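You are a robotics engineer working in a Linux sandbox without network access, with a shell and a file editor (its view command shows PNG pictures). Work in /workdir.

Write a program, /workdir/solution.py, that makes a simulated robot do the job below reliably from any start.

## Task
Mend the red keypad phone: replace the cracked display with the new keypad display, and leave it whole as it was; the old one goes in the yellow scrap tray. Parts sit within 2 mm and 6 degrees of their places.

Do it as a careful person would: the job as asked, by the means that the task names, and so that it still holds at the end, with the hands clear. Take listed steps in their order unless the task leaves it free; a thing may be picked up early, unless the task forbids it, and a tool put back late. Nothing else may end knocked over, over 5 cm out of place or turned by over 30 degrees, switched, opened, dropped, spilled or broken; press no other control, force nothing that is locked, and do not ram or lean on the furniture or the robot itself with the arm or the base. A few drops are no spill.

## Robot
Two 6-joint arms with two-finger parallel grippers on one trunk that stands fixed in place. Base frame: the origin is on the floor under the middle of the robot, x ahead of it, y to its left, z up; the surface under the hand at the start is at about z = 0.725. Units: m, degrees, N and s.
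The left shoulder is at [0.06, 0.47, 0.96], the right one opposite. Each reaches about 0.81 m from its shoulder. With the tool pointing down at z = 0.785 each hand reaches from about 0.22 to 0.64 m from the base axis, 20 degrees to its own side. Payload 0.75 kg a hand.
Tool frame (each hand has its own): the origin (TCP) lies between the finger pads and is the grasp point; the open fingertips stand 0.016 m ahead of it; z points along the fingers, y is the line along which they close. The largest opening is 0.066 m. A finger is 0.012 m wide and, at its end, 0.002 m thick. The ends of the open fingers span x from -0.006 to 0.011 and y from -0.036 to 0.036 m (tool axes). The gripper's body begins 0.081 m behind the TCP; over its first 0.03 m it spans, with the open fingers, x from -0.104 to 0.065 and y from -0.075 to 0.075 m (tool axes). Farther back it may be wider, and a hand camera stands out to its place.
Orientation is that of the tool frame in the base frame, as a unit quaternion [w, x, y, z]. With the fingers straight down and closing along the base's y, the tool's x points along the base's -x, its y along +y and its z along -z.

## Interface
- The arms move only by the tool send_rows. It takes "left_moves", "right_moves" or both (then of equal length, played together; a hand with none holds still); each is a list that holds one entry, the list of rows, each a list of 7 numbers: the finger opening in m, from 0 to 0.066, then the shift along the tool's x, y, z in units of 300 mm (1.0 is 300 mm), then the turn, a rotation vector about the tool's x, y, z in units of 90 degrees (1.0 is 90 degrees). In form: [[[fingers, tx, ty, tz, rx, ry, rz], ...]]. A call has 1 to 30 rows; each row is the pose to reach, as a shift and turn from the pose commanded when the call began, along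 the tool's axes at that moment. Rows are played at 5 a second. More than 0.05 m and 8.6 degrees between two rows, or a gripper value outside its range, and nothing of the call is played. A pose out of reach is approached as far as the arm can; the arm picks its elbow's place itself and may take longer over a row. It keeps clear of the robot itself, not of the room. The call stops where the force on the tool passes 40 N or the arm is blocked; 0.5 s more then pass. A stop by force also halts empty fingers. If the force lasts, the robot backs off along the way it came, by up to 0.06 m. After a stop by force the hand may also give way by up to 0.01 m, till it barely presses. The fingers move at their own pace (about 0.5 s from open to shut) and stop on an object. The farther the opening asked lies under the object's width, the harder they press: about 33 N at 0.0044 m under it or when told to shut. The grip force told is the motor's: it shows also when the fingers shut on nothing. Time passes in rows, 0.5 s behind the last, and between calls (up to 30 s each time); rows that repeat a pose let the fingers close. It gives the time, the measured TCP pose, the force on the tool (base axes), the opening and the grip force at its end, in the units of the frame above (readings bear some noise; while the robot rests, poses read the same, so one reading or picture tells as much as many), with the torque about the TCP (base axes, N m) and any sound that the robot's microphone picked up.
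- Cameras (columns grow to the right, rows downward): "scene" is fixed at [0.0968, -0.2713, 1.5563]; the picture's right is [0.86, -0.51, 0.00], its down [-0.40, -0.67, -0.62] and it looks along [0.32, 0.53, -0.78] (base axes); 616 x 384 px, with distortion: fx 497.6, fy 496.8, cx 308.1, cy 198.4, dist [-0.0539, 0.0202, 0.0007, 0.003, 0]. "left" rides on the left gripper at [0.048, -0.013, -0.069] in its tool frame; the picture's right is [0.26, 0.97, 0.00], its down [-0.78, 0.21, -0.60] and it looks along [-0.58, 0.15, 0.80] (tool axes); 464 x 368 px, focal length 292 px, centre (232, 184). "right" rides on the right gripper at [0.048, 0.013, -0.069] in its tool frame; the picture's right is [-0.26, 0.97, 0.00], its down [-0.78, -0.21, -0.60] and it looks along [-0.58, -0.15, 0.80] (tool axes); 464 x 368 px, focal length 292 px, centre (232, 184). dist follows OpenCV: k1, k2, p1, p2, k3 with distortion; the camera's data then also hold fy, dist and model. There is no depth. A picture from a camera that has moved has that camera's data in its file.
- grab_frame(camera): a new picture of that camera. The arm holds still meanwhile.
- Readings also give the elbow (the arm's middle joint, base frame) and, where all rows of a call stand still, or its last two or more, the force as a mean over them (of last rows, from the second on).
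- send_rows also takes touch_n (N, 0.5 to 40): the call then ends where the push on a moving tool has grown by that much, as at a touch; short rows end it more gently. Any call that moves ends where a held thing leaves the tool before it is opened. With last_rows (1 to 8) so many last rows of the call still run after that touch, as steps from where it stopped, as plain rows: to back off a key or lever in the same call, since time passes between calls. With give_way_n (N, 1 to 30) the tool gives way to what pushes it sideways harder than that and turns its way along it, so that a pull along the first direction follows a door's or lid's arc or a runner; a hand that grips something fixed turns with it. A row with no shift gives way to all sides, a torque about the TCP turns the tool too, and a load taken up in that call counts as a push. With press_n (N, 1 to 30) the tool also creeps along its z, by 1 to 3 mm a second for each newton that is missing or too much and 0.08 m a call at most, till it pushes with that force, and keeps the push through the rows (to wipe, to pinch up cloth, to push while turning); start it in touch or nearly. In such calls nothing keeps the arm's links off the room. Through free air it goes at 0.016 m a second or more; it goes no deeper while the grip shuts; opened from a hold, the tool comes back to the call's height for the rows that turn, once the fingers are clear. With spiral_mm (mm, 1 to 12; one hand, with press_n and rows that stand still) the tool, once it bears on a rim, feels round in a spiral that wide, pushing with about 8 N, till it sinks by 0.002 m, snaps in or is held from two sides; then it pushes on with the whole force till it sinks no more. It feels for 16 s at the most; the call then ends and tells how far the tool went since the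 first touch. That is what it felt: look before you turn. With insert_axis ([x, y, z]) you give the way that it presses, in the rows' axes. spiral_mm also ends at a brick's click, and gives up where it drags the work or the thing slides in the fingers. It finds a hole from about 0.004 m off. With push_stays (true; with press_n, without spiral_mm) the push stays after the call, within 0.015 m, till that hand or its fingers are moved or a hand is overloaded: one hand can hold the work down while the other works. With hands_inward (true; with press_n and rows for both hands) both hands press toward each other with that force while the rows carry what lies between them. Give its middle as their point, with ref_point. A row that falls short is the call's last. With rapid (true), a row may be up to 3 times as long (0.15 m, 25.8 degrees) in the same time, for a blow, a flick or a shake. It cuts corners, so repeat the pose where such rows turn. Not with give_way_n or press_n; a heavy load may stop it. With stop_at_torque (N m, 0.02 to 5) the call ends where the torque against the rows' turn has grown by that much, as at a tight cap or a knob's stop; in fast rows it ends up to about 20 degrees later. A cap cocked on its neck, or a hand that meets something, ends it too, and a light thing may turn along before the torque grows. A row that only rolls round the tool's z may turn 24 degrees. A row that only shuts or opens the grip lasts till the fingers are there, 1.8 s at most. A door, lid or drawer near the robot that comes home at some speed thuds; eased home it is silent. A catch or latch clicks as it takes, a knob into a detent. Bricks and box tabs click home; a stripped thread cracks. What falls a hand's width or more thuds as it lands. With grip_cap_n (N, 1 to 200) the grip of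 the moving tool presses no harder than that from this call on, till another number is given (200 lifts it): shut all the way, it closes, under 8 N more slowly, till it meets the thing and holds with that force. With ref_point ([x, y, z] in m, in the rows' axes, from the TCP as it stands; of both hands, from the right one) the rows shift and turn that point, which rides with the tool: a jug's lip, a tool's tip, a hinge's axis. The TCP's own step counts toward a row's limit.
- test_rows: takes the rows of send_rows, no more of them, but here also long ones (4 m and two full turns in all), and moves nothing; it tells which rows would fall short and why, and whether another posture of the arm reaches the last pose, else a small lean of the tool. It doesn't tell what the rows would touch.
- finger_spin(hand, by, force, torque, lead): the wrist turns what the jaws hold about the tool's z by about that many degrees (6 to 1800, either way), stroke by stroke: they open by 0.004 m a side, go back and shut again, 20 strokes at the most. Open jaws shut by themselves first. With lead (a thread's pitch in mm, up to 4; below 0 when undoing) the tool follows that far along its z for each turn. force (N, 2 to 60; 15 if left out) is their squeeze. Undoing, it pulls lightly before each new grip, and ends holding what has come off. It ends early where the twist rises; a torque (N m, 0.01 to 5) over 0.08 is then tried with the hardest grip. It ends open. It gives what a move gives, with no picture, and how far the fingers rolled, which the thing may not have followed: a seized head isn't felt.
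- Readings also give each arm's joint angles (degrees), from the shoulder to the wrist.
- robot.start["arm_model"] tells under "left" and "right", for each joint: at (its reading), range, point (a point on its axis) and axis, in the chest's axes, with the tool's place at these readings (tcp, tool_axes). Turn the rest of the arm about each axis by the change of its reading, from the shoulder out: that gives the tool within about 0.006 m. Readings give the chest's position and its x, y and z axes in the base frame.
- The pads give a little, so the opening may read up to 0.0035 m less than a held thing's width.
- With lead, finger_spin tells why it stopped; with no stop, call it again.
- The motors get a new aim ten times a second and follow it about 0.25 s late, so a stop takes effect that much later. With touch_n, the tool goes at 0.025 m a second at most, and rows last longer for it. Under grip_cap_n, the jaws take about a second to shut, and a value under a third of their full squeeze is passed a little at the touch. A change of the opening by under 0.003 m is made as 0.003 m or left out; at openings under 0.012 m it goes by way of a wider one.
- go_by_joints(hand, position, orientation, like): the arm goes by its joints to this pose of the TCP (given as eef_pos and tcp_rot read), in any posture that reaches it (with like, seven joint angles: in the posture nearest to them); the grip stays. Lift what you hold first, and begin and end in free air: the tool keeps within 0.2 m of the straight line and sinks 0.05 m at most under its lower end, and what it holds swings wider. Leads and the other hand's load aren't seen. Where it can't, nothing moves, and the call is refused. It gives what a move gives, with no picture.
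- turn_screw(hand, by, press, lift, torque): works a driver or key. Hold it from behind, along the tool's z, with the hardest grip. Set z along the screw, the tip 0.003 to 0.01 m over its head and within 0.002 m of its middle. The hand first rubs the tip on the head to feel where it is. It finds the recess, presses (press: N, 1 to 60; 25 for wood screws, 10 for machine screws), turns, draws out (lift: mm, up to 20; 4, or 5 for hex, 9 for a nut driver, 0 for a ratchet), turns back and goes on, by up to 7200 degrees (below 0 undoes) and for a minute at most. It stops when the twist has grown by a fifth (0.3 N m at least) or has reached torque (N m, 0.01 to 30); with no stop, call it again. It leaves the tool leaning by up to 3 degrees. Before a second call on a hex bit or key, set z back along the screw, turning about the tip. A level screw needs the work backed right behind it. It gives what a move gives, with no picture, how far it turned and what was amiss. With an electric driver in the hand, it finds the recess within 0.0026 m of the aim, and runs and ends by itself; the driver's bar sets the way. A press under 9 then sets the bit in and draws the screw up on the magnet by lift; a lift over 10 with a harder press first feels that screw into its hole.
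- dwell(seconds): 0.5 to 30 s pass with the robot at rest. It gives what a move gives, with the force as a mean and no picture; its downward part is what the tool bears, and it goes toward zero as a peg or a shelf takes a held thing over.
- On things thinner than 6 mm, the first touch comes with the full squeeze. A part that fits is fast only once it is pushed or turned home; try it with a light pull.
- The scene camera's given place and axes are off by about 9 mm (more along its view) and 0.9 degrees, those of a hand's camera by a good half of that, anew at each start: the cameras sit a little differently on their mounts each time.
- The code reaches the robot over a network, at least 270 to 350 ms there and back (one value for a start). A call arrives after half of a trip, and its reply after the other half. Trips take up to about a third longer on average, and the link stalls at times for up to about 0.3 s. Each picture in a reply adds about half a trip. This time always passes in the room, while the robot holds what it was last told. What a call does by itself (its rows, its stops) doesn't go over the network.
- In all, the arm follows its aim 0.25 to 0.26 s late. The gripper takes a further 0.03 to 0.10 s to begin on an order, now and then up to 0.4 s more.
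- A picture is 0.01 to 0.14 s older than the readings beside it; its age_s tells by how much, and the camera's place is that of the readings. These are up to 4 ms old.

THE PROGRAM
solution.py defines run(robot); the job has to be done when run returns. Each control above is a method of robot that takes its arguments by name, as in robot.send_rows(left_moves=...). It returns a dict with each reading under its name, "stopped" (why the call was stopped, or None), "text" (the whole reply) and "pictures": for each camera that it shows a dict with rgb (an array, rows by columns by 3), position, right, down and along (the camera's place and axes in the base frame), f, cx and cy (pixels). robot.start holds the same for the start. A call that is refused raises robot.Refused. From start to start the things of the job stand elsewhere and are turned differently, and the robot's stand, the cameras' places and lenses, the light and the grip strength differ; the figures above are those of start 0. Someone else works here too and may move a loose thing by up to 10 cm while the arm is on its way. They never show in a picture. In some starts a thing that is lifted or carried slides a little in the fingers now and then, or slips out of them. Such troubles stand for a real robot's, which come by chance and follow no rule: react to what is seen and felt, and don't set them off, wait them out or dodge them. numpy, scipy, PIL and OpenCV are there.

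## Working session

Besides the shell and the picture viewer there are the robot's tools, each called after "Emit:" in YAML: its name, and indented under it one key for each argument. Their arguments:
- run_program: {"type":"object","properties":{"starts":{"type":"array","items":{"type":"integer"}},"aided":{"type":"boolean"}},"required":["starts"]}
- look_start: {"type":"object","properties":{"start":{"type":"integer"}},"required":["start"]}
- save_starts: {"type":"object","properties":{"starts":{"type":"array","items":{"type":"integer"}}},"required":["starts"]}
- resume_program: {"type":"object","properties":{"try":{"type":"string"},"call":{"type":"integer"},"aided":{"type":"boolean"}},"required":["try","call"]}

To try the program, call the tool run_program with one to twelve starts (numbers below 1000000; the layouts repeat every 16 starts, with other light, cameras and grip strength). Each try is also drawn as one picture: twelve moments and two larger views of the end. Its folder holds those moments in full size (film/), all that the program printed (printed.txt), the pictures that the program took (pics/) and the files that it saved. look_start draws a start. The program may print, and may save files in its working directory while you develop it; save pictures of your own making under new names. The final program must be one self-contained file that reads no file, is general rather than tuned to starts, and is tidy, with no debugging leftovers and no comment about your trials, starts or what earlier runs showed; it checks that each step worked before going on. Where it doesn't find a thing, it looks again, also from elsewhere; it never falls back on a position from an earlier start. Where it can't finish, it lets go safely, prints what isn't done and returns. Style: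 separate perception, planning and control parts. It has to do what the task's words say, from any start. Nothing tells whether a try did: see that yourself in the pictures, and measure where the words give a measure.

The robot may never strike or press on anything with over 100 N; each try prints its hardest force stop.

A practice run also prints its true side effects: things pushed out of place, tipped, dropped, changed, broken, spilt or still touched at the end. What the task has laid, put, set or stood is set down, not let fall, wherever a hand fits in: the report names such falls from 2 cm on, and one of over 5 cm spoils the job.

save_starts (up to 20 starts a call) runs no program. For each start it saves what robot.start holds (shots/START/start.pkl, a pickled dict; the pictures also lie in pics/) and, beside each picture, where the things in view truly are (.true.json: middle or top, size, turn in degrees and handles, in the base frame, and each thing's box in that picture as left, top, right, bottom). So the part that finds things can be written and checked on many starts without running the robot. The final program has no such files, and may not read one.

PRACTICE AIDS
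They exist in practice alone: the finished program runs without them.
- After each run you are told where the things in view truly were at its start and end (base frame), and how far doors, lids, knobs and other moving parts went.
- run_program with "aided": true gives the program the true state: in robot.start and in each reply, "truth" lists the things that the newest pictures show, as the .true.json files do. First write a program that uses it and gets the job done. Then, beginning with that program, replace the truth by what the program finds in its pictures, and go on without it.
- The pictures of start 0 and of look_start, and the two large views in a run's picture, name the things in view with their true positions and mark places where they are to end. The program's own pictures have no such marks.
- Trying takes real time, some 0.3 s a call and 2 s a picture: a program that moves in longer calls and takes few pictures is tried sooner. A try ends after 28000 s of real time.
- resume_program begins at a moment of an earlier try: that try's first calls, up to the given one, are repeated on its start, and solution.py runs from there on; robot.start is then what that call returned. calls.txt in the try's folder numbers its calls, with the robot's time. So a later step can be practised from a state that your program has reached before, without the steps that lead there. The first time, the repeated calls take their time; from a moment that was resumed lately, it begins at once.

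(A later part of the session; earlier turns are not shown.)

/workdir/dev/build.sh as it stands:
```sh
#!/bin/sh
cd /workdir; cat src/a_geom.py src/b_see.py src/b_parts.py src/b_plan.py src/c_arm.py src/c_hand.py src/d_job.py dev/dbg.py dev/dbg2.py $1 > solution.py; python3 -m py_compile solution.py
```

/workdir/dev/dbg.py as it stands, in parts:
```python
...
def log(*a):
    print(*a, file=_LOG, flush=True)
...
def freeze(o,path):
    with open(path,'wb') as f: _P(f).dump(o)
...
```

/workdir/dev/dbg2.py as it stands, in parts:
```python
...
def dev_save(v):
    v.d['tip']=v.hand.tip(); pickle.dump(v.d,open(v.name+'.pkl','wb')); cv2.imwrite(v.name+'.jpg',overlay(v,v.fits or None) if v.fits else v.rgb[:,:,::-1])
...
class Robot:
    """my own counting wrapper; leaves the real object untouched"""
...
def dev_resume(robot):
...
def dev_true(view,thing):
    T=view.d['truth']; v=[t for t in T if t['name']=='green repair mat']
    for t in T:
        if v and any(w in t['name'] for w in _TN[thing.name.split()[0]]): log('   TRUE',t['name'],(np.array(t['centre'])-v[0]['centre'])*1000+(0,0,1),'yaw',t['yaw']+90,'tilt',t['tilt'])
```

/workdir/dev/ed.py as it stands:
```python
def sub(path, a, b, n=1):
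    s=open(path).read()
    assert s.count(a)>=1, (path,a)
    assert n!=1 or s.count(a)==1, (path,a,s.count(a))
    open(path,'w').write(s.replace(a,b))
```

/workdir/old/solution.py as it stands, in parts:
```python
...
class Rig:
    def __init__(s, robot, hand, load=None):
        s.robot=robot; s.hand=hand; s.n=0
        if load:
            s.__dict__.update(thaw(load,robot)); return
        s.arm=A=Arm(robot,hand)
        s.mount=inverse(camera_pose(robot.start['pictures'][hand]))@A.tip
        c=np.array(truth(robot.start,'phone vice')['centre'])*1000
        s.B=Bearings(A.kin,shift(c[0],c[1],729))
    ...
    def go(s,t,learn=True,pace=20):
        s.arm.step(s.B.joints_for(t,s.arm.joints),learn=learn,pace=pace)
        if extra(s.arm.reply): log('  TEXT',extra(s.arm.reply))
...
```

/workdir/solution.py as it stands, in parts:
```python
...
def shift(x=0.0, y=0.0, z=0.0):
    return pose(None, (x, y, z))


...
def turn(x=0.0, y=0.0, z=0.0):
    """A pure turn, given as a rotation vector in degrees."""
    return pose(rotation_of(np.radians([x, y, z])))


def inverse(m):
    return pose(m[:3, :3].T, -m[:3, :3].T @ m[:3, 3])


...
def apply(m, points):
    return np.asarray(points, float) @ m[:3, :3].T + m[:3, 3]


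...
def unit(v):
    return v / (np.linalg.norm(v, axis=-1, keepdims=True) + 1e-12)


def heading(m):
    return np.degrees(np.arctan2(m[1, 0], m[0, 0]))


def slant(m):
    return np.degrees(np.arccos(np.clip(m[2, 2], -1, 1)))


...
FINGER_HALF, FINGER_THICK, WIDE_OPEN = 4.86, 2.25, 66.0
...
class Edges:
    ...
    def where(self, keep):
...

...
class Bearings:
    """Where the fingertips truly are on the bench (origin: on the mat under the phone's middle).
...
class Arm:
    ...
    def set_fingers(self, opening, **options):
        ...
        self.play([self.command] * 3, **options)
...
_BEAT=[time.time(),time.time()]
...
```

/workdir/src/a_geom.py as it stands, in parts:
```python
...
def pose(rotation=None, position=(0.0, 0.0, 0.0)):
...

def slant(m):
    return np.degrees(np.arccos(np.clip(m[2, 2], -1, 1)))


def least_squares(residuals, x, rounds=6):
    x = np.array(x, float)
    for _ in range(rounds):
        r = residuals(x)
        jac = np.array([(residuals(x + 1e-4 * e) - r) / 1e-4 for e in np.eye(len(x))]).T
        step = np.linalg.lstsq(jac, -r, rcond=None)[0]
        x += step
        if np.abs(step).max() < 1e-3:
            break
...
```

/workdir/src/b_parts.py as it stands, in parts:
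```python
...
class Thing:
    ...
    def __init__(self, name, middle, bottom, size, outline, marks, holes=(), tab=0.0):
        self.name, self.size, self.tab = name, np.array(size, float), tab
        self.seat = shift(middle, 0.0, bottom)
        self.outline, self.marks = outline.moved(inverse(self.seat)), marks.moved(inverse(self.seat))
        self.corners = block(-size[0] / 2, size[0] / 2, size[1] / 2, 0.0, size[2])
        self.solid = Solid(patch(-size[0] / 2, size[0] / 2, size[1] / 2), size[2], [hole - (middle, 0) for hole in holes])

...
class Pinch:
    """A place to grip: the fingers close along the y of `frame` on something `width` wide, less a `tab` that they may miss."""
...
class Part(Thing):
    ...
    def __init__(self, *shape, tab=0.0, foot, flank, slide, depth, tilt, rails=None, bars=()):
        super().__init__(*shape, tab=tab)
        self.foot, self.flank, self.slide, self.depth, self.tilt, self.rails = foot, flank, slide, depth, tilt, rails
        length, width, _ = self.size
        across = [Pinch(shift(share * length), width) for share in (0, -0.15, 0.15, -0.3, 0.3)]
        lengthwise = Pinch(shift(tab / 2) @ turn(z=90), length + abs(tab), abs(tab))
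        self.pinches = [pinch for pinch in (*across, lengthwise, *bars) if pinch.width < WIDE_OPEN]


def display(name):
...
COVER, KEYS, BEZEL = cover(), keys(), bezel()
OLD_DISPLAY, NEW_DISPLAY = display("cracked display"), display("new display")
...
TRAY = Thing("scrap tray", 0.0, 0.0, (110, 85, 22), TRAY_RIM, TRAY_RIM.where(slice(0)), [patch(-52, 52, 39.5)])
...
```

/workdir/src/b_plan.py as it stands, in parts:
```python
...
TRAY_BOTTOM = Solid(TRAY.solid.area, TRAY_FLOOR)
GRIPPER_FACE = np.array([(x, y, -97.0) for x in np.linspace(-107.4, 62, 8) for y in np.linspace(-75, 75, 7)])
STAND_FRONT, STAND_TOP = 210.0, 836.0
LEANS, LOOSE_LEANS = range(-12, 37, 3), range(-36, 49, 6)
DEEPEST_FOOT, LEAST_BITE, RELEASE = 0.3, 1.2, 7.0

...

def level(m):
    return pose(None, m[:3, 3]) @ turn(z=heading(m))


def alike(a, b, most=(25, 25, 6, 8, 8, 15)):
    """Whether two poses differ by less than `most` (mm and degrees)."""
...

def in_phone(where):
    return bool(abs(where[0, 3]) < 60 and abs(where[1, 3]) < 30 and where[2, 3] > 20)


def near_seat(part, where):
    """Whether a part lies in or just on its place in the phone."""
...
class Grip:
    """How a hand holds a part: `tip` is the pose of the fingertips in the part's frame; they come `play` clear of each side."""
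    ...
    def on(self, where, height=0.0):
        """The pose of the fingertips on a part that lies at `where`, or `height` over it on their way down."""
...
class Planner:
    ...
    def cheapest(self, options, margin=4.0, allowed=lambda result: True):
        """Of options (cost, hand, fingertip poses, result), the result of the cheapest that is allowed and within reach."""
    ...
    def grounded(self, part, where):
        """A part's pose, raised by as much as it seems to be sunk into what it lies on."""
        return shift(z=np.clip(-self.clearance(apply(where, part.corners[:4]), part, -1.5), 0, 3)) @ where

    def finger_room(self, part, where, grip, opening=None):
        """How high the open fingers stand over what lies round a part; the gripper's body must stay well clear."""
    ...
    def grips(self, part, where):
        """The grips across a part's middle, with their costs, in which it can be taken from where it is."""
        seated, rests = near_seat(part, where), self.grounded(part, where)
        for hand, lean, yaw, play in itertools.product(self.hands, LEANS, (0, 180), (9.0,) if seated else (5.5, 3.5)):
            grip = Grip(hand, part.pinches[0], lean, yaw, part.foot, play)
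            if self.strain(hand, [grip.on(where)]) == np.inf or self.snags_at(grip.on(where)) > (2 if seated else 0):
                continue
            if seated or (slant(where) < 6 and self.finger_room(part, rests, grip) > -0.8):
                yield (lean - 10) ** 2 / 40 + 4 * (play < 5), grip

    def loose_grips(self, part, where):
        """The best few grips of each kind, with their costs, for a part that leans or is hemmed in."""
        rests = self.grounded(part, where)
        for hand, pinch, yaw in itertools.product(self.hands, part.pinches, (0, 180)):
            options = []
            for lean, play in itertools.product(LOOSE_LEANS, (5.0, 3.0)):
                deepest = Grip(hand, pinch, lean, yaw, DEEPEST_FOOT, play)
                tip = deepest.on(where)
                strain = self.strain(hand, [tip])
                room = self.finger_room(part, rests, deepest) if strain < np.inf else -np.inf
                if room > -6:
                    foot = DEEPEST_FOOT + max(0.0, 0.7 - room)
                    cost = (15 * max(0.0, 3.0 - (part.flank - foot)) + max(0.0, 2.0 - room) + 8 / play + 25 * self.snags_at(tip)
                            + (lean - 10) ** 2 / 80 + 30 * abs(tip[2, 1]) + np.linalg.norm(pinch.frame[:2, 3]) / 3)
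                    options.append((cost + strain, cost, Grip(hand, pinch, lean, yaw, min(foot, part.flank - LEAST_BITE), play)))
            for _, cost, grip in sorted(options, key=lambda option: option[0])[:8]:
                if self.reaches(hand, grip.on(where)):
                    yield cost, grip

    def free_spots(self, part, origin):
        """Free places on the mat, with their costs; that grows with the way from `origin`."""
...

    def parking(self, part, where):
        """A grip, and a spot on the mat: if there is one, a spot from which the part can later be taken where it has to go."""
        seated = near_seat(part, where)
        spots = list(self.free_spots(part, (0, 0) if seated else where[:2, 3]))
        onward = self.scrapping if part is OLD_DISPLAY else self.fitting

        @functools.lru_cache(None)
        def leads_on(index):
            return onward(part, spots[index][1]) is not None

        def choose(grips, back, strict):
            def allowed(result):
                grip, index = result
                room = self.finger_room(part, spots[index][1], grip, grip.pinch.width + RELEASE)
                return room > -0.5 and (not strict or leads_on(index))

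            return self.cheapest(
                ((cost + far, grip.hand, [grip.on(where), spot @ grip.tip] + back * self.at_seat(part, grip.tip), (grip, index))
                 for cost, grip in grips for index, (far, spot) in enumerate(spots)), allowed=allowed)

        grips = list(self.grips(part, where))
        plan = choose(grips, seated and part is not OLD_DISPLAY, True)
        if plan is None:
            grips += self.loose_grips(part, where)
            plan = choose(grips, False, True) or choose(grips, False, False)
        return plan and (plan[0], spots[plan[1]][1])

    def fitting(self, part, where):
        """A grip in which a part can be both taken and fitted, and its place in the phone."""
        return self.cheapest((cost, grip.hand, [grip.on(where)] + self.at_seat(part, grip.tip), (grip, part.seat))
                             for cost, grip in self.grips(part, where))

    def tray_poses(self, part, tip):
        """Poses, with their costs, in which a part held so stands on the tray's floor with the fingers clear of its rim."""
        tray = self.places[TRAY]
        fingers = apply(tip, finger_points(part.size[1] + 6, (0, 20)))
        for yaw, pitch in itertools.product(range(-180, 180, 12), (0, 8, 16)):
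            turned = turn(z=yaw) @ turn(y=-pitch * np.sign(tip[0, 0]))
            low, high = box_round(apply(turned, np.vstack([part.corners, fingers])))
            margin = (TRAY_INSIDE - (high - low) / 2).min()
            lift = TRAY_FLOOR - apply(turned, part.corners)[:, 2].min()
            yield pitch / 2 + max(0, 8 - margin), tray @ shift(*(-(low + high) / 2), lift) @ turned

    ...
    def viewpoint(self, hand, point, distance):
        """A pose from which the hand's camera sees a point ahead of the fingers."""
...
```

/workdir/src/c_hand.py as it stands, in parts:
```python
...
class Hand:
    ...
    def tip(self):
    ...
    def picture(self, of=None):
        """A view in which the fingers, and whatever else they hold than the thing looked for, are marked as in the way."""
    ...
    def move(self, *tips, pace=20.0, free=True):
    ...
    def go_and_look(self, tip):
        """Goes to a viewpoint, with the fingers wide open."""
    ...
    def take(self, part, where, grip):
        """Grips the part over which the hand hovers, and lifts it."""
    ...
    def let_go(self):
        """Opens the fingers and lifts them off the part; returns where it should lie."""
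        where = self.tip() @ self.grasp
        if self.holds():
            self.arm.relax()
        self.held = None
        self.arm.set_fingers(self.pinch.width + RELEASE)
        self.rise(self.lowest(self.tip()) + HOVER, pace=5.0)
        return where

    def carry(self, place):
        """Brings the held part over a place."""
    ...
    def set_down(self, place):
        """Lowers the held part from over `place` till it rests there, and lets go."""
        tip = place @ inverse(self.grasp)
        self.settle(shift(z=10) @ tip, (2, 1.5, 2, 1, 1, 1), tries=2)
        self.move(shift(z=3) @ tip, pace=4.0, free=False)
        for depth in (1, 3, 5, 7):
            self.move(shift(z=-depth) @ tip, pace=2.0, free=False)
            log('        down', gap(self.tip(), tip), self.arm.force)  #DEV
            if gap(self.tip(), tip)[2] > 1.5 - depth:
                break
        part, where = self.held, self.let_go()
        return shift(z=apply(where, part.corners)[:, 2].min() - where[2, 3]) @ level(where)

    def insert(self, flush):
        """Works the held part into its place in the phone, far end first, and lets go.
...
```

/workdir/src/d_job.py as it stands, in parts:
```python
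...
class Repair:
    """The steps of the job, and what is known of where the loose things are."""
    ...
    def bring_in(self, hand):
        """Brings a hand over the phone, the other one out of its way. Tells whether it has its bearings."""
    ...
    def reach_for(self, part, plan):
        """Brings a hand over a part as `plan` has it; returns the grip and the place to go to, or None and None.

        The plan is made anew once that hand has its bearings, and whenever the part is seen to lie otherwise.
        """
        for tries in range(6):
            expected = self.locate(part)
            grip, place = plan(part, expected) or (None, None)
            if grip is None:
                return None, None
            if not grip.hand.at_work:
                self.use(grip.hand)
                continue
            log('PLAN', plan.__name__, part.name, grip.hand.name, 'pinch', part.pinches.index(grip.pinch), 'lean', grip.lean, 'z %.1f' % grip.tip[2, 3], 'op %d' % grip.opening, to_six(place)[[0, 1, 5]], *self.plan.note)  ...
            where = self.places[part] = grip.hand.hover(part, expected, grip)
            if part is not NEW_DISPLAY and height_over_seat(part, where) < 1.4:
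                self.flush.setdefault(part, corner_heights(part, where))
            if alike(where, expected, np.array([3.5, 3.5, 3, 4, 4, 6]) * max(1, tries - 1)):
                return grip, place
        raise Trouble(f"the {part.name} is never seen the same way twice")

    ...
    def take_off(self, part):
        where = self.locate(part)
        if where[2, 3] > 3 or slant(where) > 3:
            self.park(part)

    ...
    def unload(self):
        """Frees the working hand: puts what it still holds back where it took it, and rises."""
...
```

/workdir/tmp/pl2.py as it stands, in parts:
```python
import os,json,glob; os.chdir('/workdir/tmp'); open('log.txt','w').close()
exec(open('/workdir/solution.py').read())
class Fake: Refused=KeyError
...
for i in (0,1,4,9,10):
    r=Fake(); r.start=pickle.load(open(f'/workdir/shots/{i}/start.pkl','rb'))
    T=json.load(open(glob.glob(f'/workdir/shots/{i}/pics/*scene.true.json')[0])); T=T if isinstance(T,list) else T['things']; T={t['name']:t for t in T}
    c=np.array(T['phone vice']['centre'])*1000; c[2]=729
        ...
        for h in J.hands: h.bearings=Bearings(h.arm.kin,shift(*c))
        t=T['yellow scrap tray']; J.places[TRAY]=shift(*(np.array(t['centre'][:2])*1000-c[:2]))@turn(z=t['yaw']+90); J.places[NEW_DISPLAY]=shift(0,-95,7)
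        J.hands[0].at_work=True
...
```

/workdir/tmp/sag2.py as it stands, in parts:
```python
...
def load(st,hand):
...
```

View /workdir/tmp/m.png

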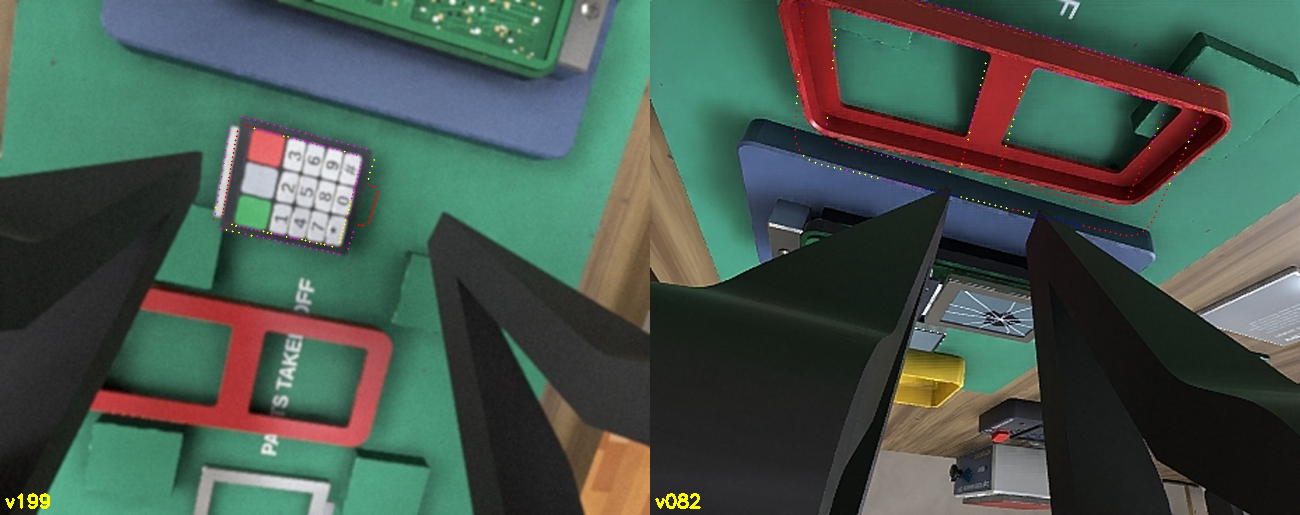

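```bash
cd /workdir; rm -rf old/src7; cp -r src old/src7; cat > tmp/e3.py <<'E'
import sys; sys.path.insert(0,'dev')
from ed import sub
P='src/b_parts.py'
sub(P,'''        self.pinches = [pinch for pinch in (*across, lengthwise, *bars) if pinch.width < WIDE_OPEN]
''','''        self.pinches = [pinch for pinch in (*across, lengthwise, *bars) if pinch.width < WIDE_OPEN]
        self.back_pinches = [Pinch(self.over @ pinch.frame, pinch.width, pinch.tab) for pinch in self.pinches]
''')
sub(P,'''        self.seat = shift(middle, 0.0, bottom)
''','''        self.seat, self.over = shift(middle, 0.0, bottom), shift(z=size[2]) @ turn(x=180)
''')
P='src/b_plan.py'
sub(P,'''GRIPPER_FACE = np.array([(x, y, -97.0) for x in np.linspace(-107.4, 62, 8) for y in np.linspace(-75, 75, 7)])
''','''GRIPPER_FACE = np.array([(x, y, -97.0) for x in np.linspace(-107.4, 62, 8) for y in np.linspace(-75, 75, 7)]
                        + [(62.0, y, -78.0) for y in (-35, 0, 35)])
''')
sub(P,'''LEANS, LOOSE_LEANS = range(-12, 37, 3), range(-36, 49, 6)
''','''LEANS, LOOSE_LEANS, STEEP_LEANS = range(-12, 37, 3), range(-36, 49, 6), range(27, 46, 3)
PAST_UPRIGHT = 103.0
''')
sub(P,'''def in_phone(where):''','''def face_down(where):
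    return bool(where[2, 2] < 0)


def in_phone(where):''')
sub(P,'''apply(where, part.corners[:4]), part, -1.5)''','''apply(where, part.corners), part, -1.5)''')
sub(P,'''    def loose_grips(self, part, where):''','''    def loose_grips(self, part, where, leans=LOOSE_LEANS):''')
sub(P,'''        rests = self.grounded(part, where)
        for hand, pinch, yaw in itertools.product(self.hands, part.pinches, (0, 180)):
            options = []
            for lean, play in itertools.product(LOOSE_LEANS, (5.0, 3.0)):''','''        rests, pinches = self.grounded(part, where), part.back_pinches if face_down(where) else part.pinches
        for hand, pinch, yaw in itertools.product(self.hands, pinches, (0, 180)):
            options = []
            for lean, play in itertools.product(leans, (5.0, 3.0)):''')
sub(P,'''    def parking(self, part, where):
        """A grip, and a spot on the mat: if there is one, a spot from which the part can later be taken where it has to go."""
        seated = near_seat(part, where)
        spots = list(self.free_spots(part, (0, 0) if seated else where[:2, 3]))
        onward = self.scrapping if part is OLD_DISPLAY else self.fitting
''','''    def overturning(self, part, where):
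        """A grip in which a part can be tipped past upright, and a place on its edge from which it falls on its other side."""
        spots, options = sorted(self.free_spots(part, where[:2, 3]), key=lambda spot: spot[0])[:200:4], []
        for (cost, grip), yaw in itertools.product(self.loose_grips(part, where, STEEP_LEANS), (0, 180)):
            ahead = np.sign(grip.tip[:3, 2] @ grip.pinch.frame[:3, 0])
            tipped = turn(z=yaw + heading(grip.pinch.frame)) @ turn(y=ahead * PAST_UPRIGHT) @ inverse(grip.pinch.frame)
            corners = apply(tipped, part.corners)
            foot, top = corners[corners[:, 2].argsort()[:2]].mean(0), np.ptp(corners[:, 2])
            stands = shift(*(-foot - top / 2 * unit((corners.mean(0) - foot) * (1, 1, 0)))) @ tipped
            if apply(stands @ grip.tip, GRIPPER_FACE)[:, 2].min() > 4:
                options += [(cost + far + top / 4, grip.hand, [grip.on(where), spot @ stands @ grip.tip], (grip, spot @ stands))
                            for far, spot in spots]
        return self.cheapest(options, allowed=lambda result: self.finger_room(part, result[1], result[0]) > 2)

    def parking(self, part, where):
        """A grip, and a spot on the mat: if there is one, a spot from which the part can later be taken where it has to go."""
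        seated = near_seat(part, where)
        spots = list(self.free_spots(part, (0, 0) if seated else where[:2, 3]))
        onward = self.scrapping if part is OLD_DISPLAY else self.fitting
        if face_down(where):
            plan = self.overturning(part, where)
            if plan:
                return plan
            spots, onward = [(far, spot @ part.over) for far, spot in spots[::3]], self.overturning
''')
P='src/c_hand.py'
sub(P,'''        self.arm.set_fingers(self.pinch.width + RELEASE)
''','''        self.arm.set_fingers(self.pinch.width + RELEASE)
        if abs(where[2, 2]) < 0.6:
            self.move(self.tip() @ shift(z=-35), pace=5.0)
''')
sub('src/d_job.py',"part.pinches.index(grip.pinch)","(part.pinches + part.back_pinches).index(grip.pinch)")
E
python3 tmp/e3.py; dev/build.sh dev/m0.py; cat > tmp/pl3.py <<'E'
import os,json,glob,sys; os.chdir('/workdir/tmp'); open('log.txt','w').close()
exec(open('/workdir/solution.py').read())
class Fake: Refused=KeyError
rng=np.random.default_rng(1)
def desc(p,plan):
    if not plan: return '-'
    g,s=plan; k=(p.pinches+p.back_pinches).index(g.pinch)%len(p.pinches)
    return '%s%s p%d L%d (%d,%d)'%('F' if 30<slant(s)<150 else 'park ',g.hand.name[0],k,g.lean,*s[:2,3])
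for i in map(int,sys.argv[1:]):
    r=Fake(); r.start=pickle.load(open(f'/workdir/shots/{i}/start.pkl','rb'))
    T=json.load(open(glob.glob(f'/workdir/shots/{i}/pics/*scene.true.json')[0])); T=T if isinstance(T,list) else T['things']; T={t['name']:t for t in T}
    c=np.array(T['phone vice']['centre'])*1000; c[2]=729; J=Repair(r)
    for h in J.hands: h.bearings=Bearings(h.arm.kin,shift(*c))
    t=T['yellow scrap tray']; J.places[TRAY]=shift(*(np.array(t['centre'][:2])*1000-c[:2]))@turn(z=t['yaw']+90); J.places[NEW_DISPLAY]=shift(0,-95,7)
    J.hands[0].at_work=True
    for p,at in ((COVER,shift(0,80)@turn(z=5)),(KEYS,None),(BEZEL,shift(10,-62,0)@turn(z=10)),(OLD_DISPLAY,shift(45,-64)@turn(z=-15))):
        _BEAT[0]=time.time()
        if at is not None:
            w=at@p.over; out=[]; t0=time.time()
            for k in range(3):
                J.places[p]=w; plan=J.plan.parking(p,w); out.append(desc(p,plan))
                if not plan or out[-1][0]=='F': break
                w=plan[1]
            print(i,c[:2],p.name,out,J.plan.note[0],'%.1fs'%(time.time()-t0),flush=True)
        if p is not OLD_DISPLAY: J.places[p]=p.seat; J.places[p]=J.plan.parking(p,p.seat)[1]
E
timeout 550 python3 tmp/pl3.py 0 1 4 9
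```

```text
0 [370. 170.] cover ['Fl p0 L30 (-42,143)'] cost 38.2 0.4s
0 [370. 170.] bezel ['park l p5 L12 (70,-87)', 'Fl p3 L33 (-40,-87)'] cost 103.1 2.1s
0 [370. 170.] cracked display ['park l p5 L6 (70,-82)', 'park l p0 L12 (70,-82)', 'park l p0 L12 (70,-82)'] cost 8.5 12.3s
1 [470.  70.] cover ['Fl p0 L30 (42,143)'] cost 101.5 0.3s
1 [470.  70.] bezel ['park l p5 L24 (-60,-82)', 'Fl p1 L36 (-40,-82)'] cost 91.7 2.5s
1 [470.  70.] cracked display ['park r p5 L30 (-60,-82)', 'Fl p3 L33 (-42,-82)'] cost 89.9 1.2s
4 [320.  20.] cover ['Fl p0 L30 (42,143)'] cost 57.6 0.3s
4 [320.  20.] bezel ['park l p5 L24 (70,-87)', 'park r p0 L12 (70,-87)', 'park r p0 L12 (70,-87)'] cost 15.1 14.6s
4 [320.  20.] cracked display ['park l p5 L18 (60,-82)', 'park r p0 L12 (60,-82)', 'park r p0 L12 (60,-82)'] cost 14.5 11.3s
9 [470. -30.] cover ['Fl p0 L30 (42,143)'] cost 99.3 0.4s
9 [470. -30.] bezel ['park r p5 L6 (-60,-82)', 'Fr p1 L36 (-40,-82)'] cost 99.8 2.0s
9 [470. -30.] cracked display ['-'] cost 22.9 0.8s
```

```bash
cd /workdir && cat > tmp/e4.py <<'E'
import sys; sys.path.insert(0,'dev')
from ed import sub
P='src/b_parts.py'
sub(P,'''        self.back_pinches = [Pinch(self.over @ pinch.frame, pinch.width, pinch.tab) for pinch in self.pinches]
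''','''        self.back_pinches = [Pinch(self.over @ pinch.frame, pinch.width, pinch.tab) for pinch in self.pinches]

    def pinches_at(self, where):
        return self.back_pinches if face_down(where) else self.pinches
''')
P='src/a_geom.py'
sub(P,'''def slant(m):
    return np.degrees(np.arccos(np.clip(m[2, 2], -1, 1)))
''','''def slant(m):
    """How far (degrees) a thing is from lying flat, whichever way up."""
    return np.degrees(np.arccos(min(abs(m[2, 2]), 1.0)))


def face_down(m):
    return bool(m[2, 2] < 0)


def level(m):
    return pose(None, m[:3, 3]) @ turn(z=heading(m)) @ turn(x=180 * face_down(m))
''')
P='src/b_plan.py'
sub(P,'''def face_down(where):
    return bool(where[2, 2] < 0)


''','')
sub(P,'''def level(m):
    return pose(None, m[:3, 3]) @ turn(z=heading(m))


''','')
sub(P,'''        rests, pinches = self.grounded(part, where), part.back_pinches if face_down(where) else part.pinches
        for hand, pinch, yaw in itertools.product(self.hands, pinches, (0, 180)):''','''        rests = self.grounded(part, where)
        for hand, pinch, yaw in itertools.product(self.hands, part.pinches_at(where), (0, 180)):''')
sub(P,'''Grip(hand, part.pinches[0], lean''','''Grip(hand, part.pinches_at(where)[0], lean''')
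sub(P,'''        spots = list(self.free_spots(part, (0, 0) if seated else where[:2, 3]))
        onward = self.scrapping if part is OLD_DISPLAY else self.fitting
        if face_down(where):
            plan = self.overturning(part, where)
            if plan:
                return plan
            spots, onward = [(far, spot @ part.over) for far, spot in spots[::3]], self.overturning
''','''        spots = list(self.free_spots(part, (0, 0) if seated else where[:2, 3]))
        onward = self.scrapping if part is OLD_DISPLAY else self.overturning if face_down(where) else self.fitting
        plan = onward(part, where) if onward == self.overturning else None
        if plan:
            return plan
        if face_down(where):
            spots = [(far, spot @ part.over) for far, spot in spots[::2]]
''')
sub(P,'''                             for cost, grip in self.grips(part, where))

    def tray_poses''','''                             for cost, grip in self.grips(part, where) if not face_down(where))

    def tray_poses''')
sub(P,'''            turned = turn(z=yaw) @ turn(y=-pitch * np.sign(tip[0, 0]))
''','''            turned = turn(z=yaw) @ turn(y=-pitch * np.sign(tip[0, 0])) @ turn(x=0 if face_down(tip) else 180)
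''')
P='src/c_hand.py'
sub(P,"if abs(where[2, 2]) < 0.6:","if slant(where) > 50:")
sub(P,'''        return shift(z=apply(where, part.corners)[:, 2].min() - where[2, 3]) @ level(where)''','''        flat = level(where)
        return shift(z=apply(where, part.corners)[:, 2].min() - apply(flat, part.corners)[:, 2].min()) @ flat''')
P='src/d_job.py'
sub(P,"if where[2, 3] > 3 or slant(where) > 3:","if where[2, 3] > 3 or slant(where) > 3 or face_down(where):")
E
python3 tmp/e4.py; grep -n "slant(\|level(" src/*.py | cut -c1-170; grep "^STEP" runs/072_start70/log.txt | head -8
cat > tmp/m_flip.py <<'E'
RESUME='/workdir/runs/072_start70/s5.state'
def flip(J,part):
    grip,place=J.reach_for(part,J.plan.overturning)
    if not grip: log('NO PLAN',part.name); return
    J.take(part,grip); h=grip.hand
    h.carry(place); log('joints',h.arm.joints); h.set_down(place); log('joints',h.arm.joints)
    J.bring_in(h)
    J.places[part]=level(shift(*place[:2,3])); c=place[:2,3]
    for d,o in ((130,(0,0)),(130,(30,40)),(130,(-30,-50)),(40,(0,0))):
        h.go_and_look(J.plan.viewpoint(h,(c[0]+o[0],c[1]+o[1],0),d)); v=h.picture(); dev_save(v); dev_true(v,part); log(v.name)
def run(robot):
    robot=Robot(robot); J=dev_resume(robot)
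    for p in (BEZEL,COVER,NEW_DISPLAY):
        try: log('FLIP',p.name,robot.calls); flip(J,p)
        except Trouble as t: log('TROUBLE',t); J.unload()
    freeze((J,_N[0],0,robot.calls),'end.state')
E
dev/build.sh tmp/m_flip.py
```

```text
src/a_geom.py:96:def slant(m):
src/a_geom.py:105:def level(m):
src/b_plan.py:78:    near, far = (-18, 12) if slant(where) < 6 else (-length - 20, length + 15)
src/b_plan.py:98:        tip = (level(where) if slant(where) < 2.5 else where) @ self.tip
src/b_plan.py:175:            if seated or (slant(where) < 6 and self.finger_room(part, rests, grip) > -0.8):
src/c_hand.py:73:            bench = level(self.arm.tip @ inverse(tip))
src/c_hand.py:280:        if slant(where) > 50:
src/c_hand.py:301:        flat = level(where)
src/c_hand.py:341:        touch = level(where) @ shift(corner, 0, part.size[2] - part.foot) @ grip.tip
src/d_job.py:203:        if where[2, 3] > 3 or slant(where) > 3 or face_down(where):
STEP 0 survey scrap tray call 0 t 0.0
STEP 1 survey new display call 7 t 10.9
STEP 2 take_off cover call 9 t 13.2
STEP 3 take_off keypad with the key board call 38 t 53.4
STEP 4 take_off bezel call 71 t 99.3
STEP 5 scrap cracked display call 102 t 144.2
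STEP 6 scrap cracked display call 114 t 161.2
STEP 7 fit new display call 160 t 228.6
```

```bash
cd /workdir; ls; ls old dev tmp | head -150; wc -l src/*.py solution.py; cat tmp/m_flip.py
```

```text
__pycache__
dev
old
pics
runs
shots
solution.py
src
start0
tmp
dev:
base.py
build.sh
dbg.py
dbg2.py
e1.py
e10.py
e11.py
e12.py
e13.py
e14.py
e15.py
e16.py
e17.py
e18.py
e19.py
e2.py
e20.py
e21.py
e3.py
e30.py
e31.py
e4.py
e40.py
e41.py
e42.py
e43.py
e5.py
e6.py
e7.py
e8.py
e9.py
ed.py
final.sh
geo.py
grasps.py
grasps2.py
kin.py
last.sh
m0.py
m1.py
m2.py
m_drop.py
mont.py
off.py
plot.py
res.sh
rig.py
settles.py
sum.sh
unused.py
vis.py

old:
final_a.py
solution.py
src1
src2
src3
src4
src5
src6
src7

tmp:
__pycache__
a.png
b1.py
b2.py
ba1.py
bz1.py
c1.py
e1.py
e2.py
e3.py
e4.py
f1.py
f2.py
f3.py
final.py
g1.py
j1.py
j2.py
k.py
k2.py
k3.py
log.txt
m.png
m0.png
m1.png
m2.png
m_flip.py
m_res.py
p1.py
p2.py
p3.py
p4.py
pl.py
pl2.py
pl3.py
poses3.pkl
q1.py
q2.py
q3.py
r1.py
s1.py
sag1.py
sag2.py
sag3.py
slides.py
t1.py
t2.py
t3.py
t4.py
tab.py
v.txt
   185 src/a_geom.py
   223 src/b_parts.py
   297 src/b_plan.py
   285 src/b_see.py
   136 src/c_arm.py
   353 src/c_hand.py
   307 src/d_job.py
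  1881 solution.py
  3667 total
RESUME='/workdir/runs/072_start70/s5.state'
def flip(J,part):
    grip,place=J.reach_for(part,J.plan.overturning)
    if not grip: log('NO PLAN',part.name); return
    J.take(part,grip); h=grip.hand
    h.carry(place); log('joints',h.arm.joints); h.set_down(place); log('joints',h.arm.joints)
    J.bring_in(h)
    J.places[part]=level(shift(*place[:2,3])); c=place[:2,3]
    for d,o in ((130,(0,0)),(130,(30,40)),(130,(-30,-50)),(40,(0,0))):
        h.go_and_look(J.plan.viewpoint(h,(c[0]+o[0],c[1]+o[1],0),d)); v=h.picture(); dev_save(v); dev_true(v,part); log(v.name)
def run(robot):
    robot=Robot(robot); J=dev_resume(robot)
    for p in (BEZEL,COVER,NEW_DISPLAY):
        try: log('FLIP',p.name,robot.calls); flip(J,p)
        except Trouble as t: log('TROUBLE',t); J.unload()
    freeze((J,_N[0],0,robot.calls),'end.state')
```

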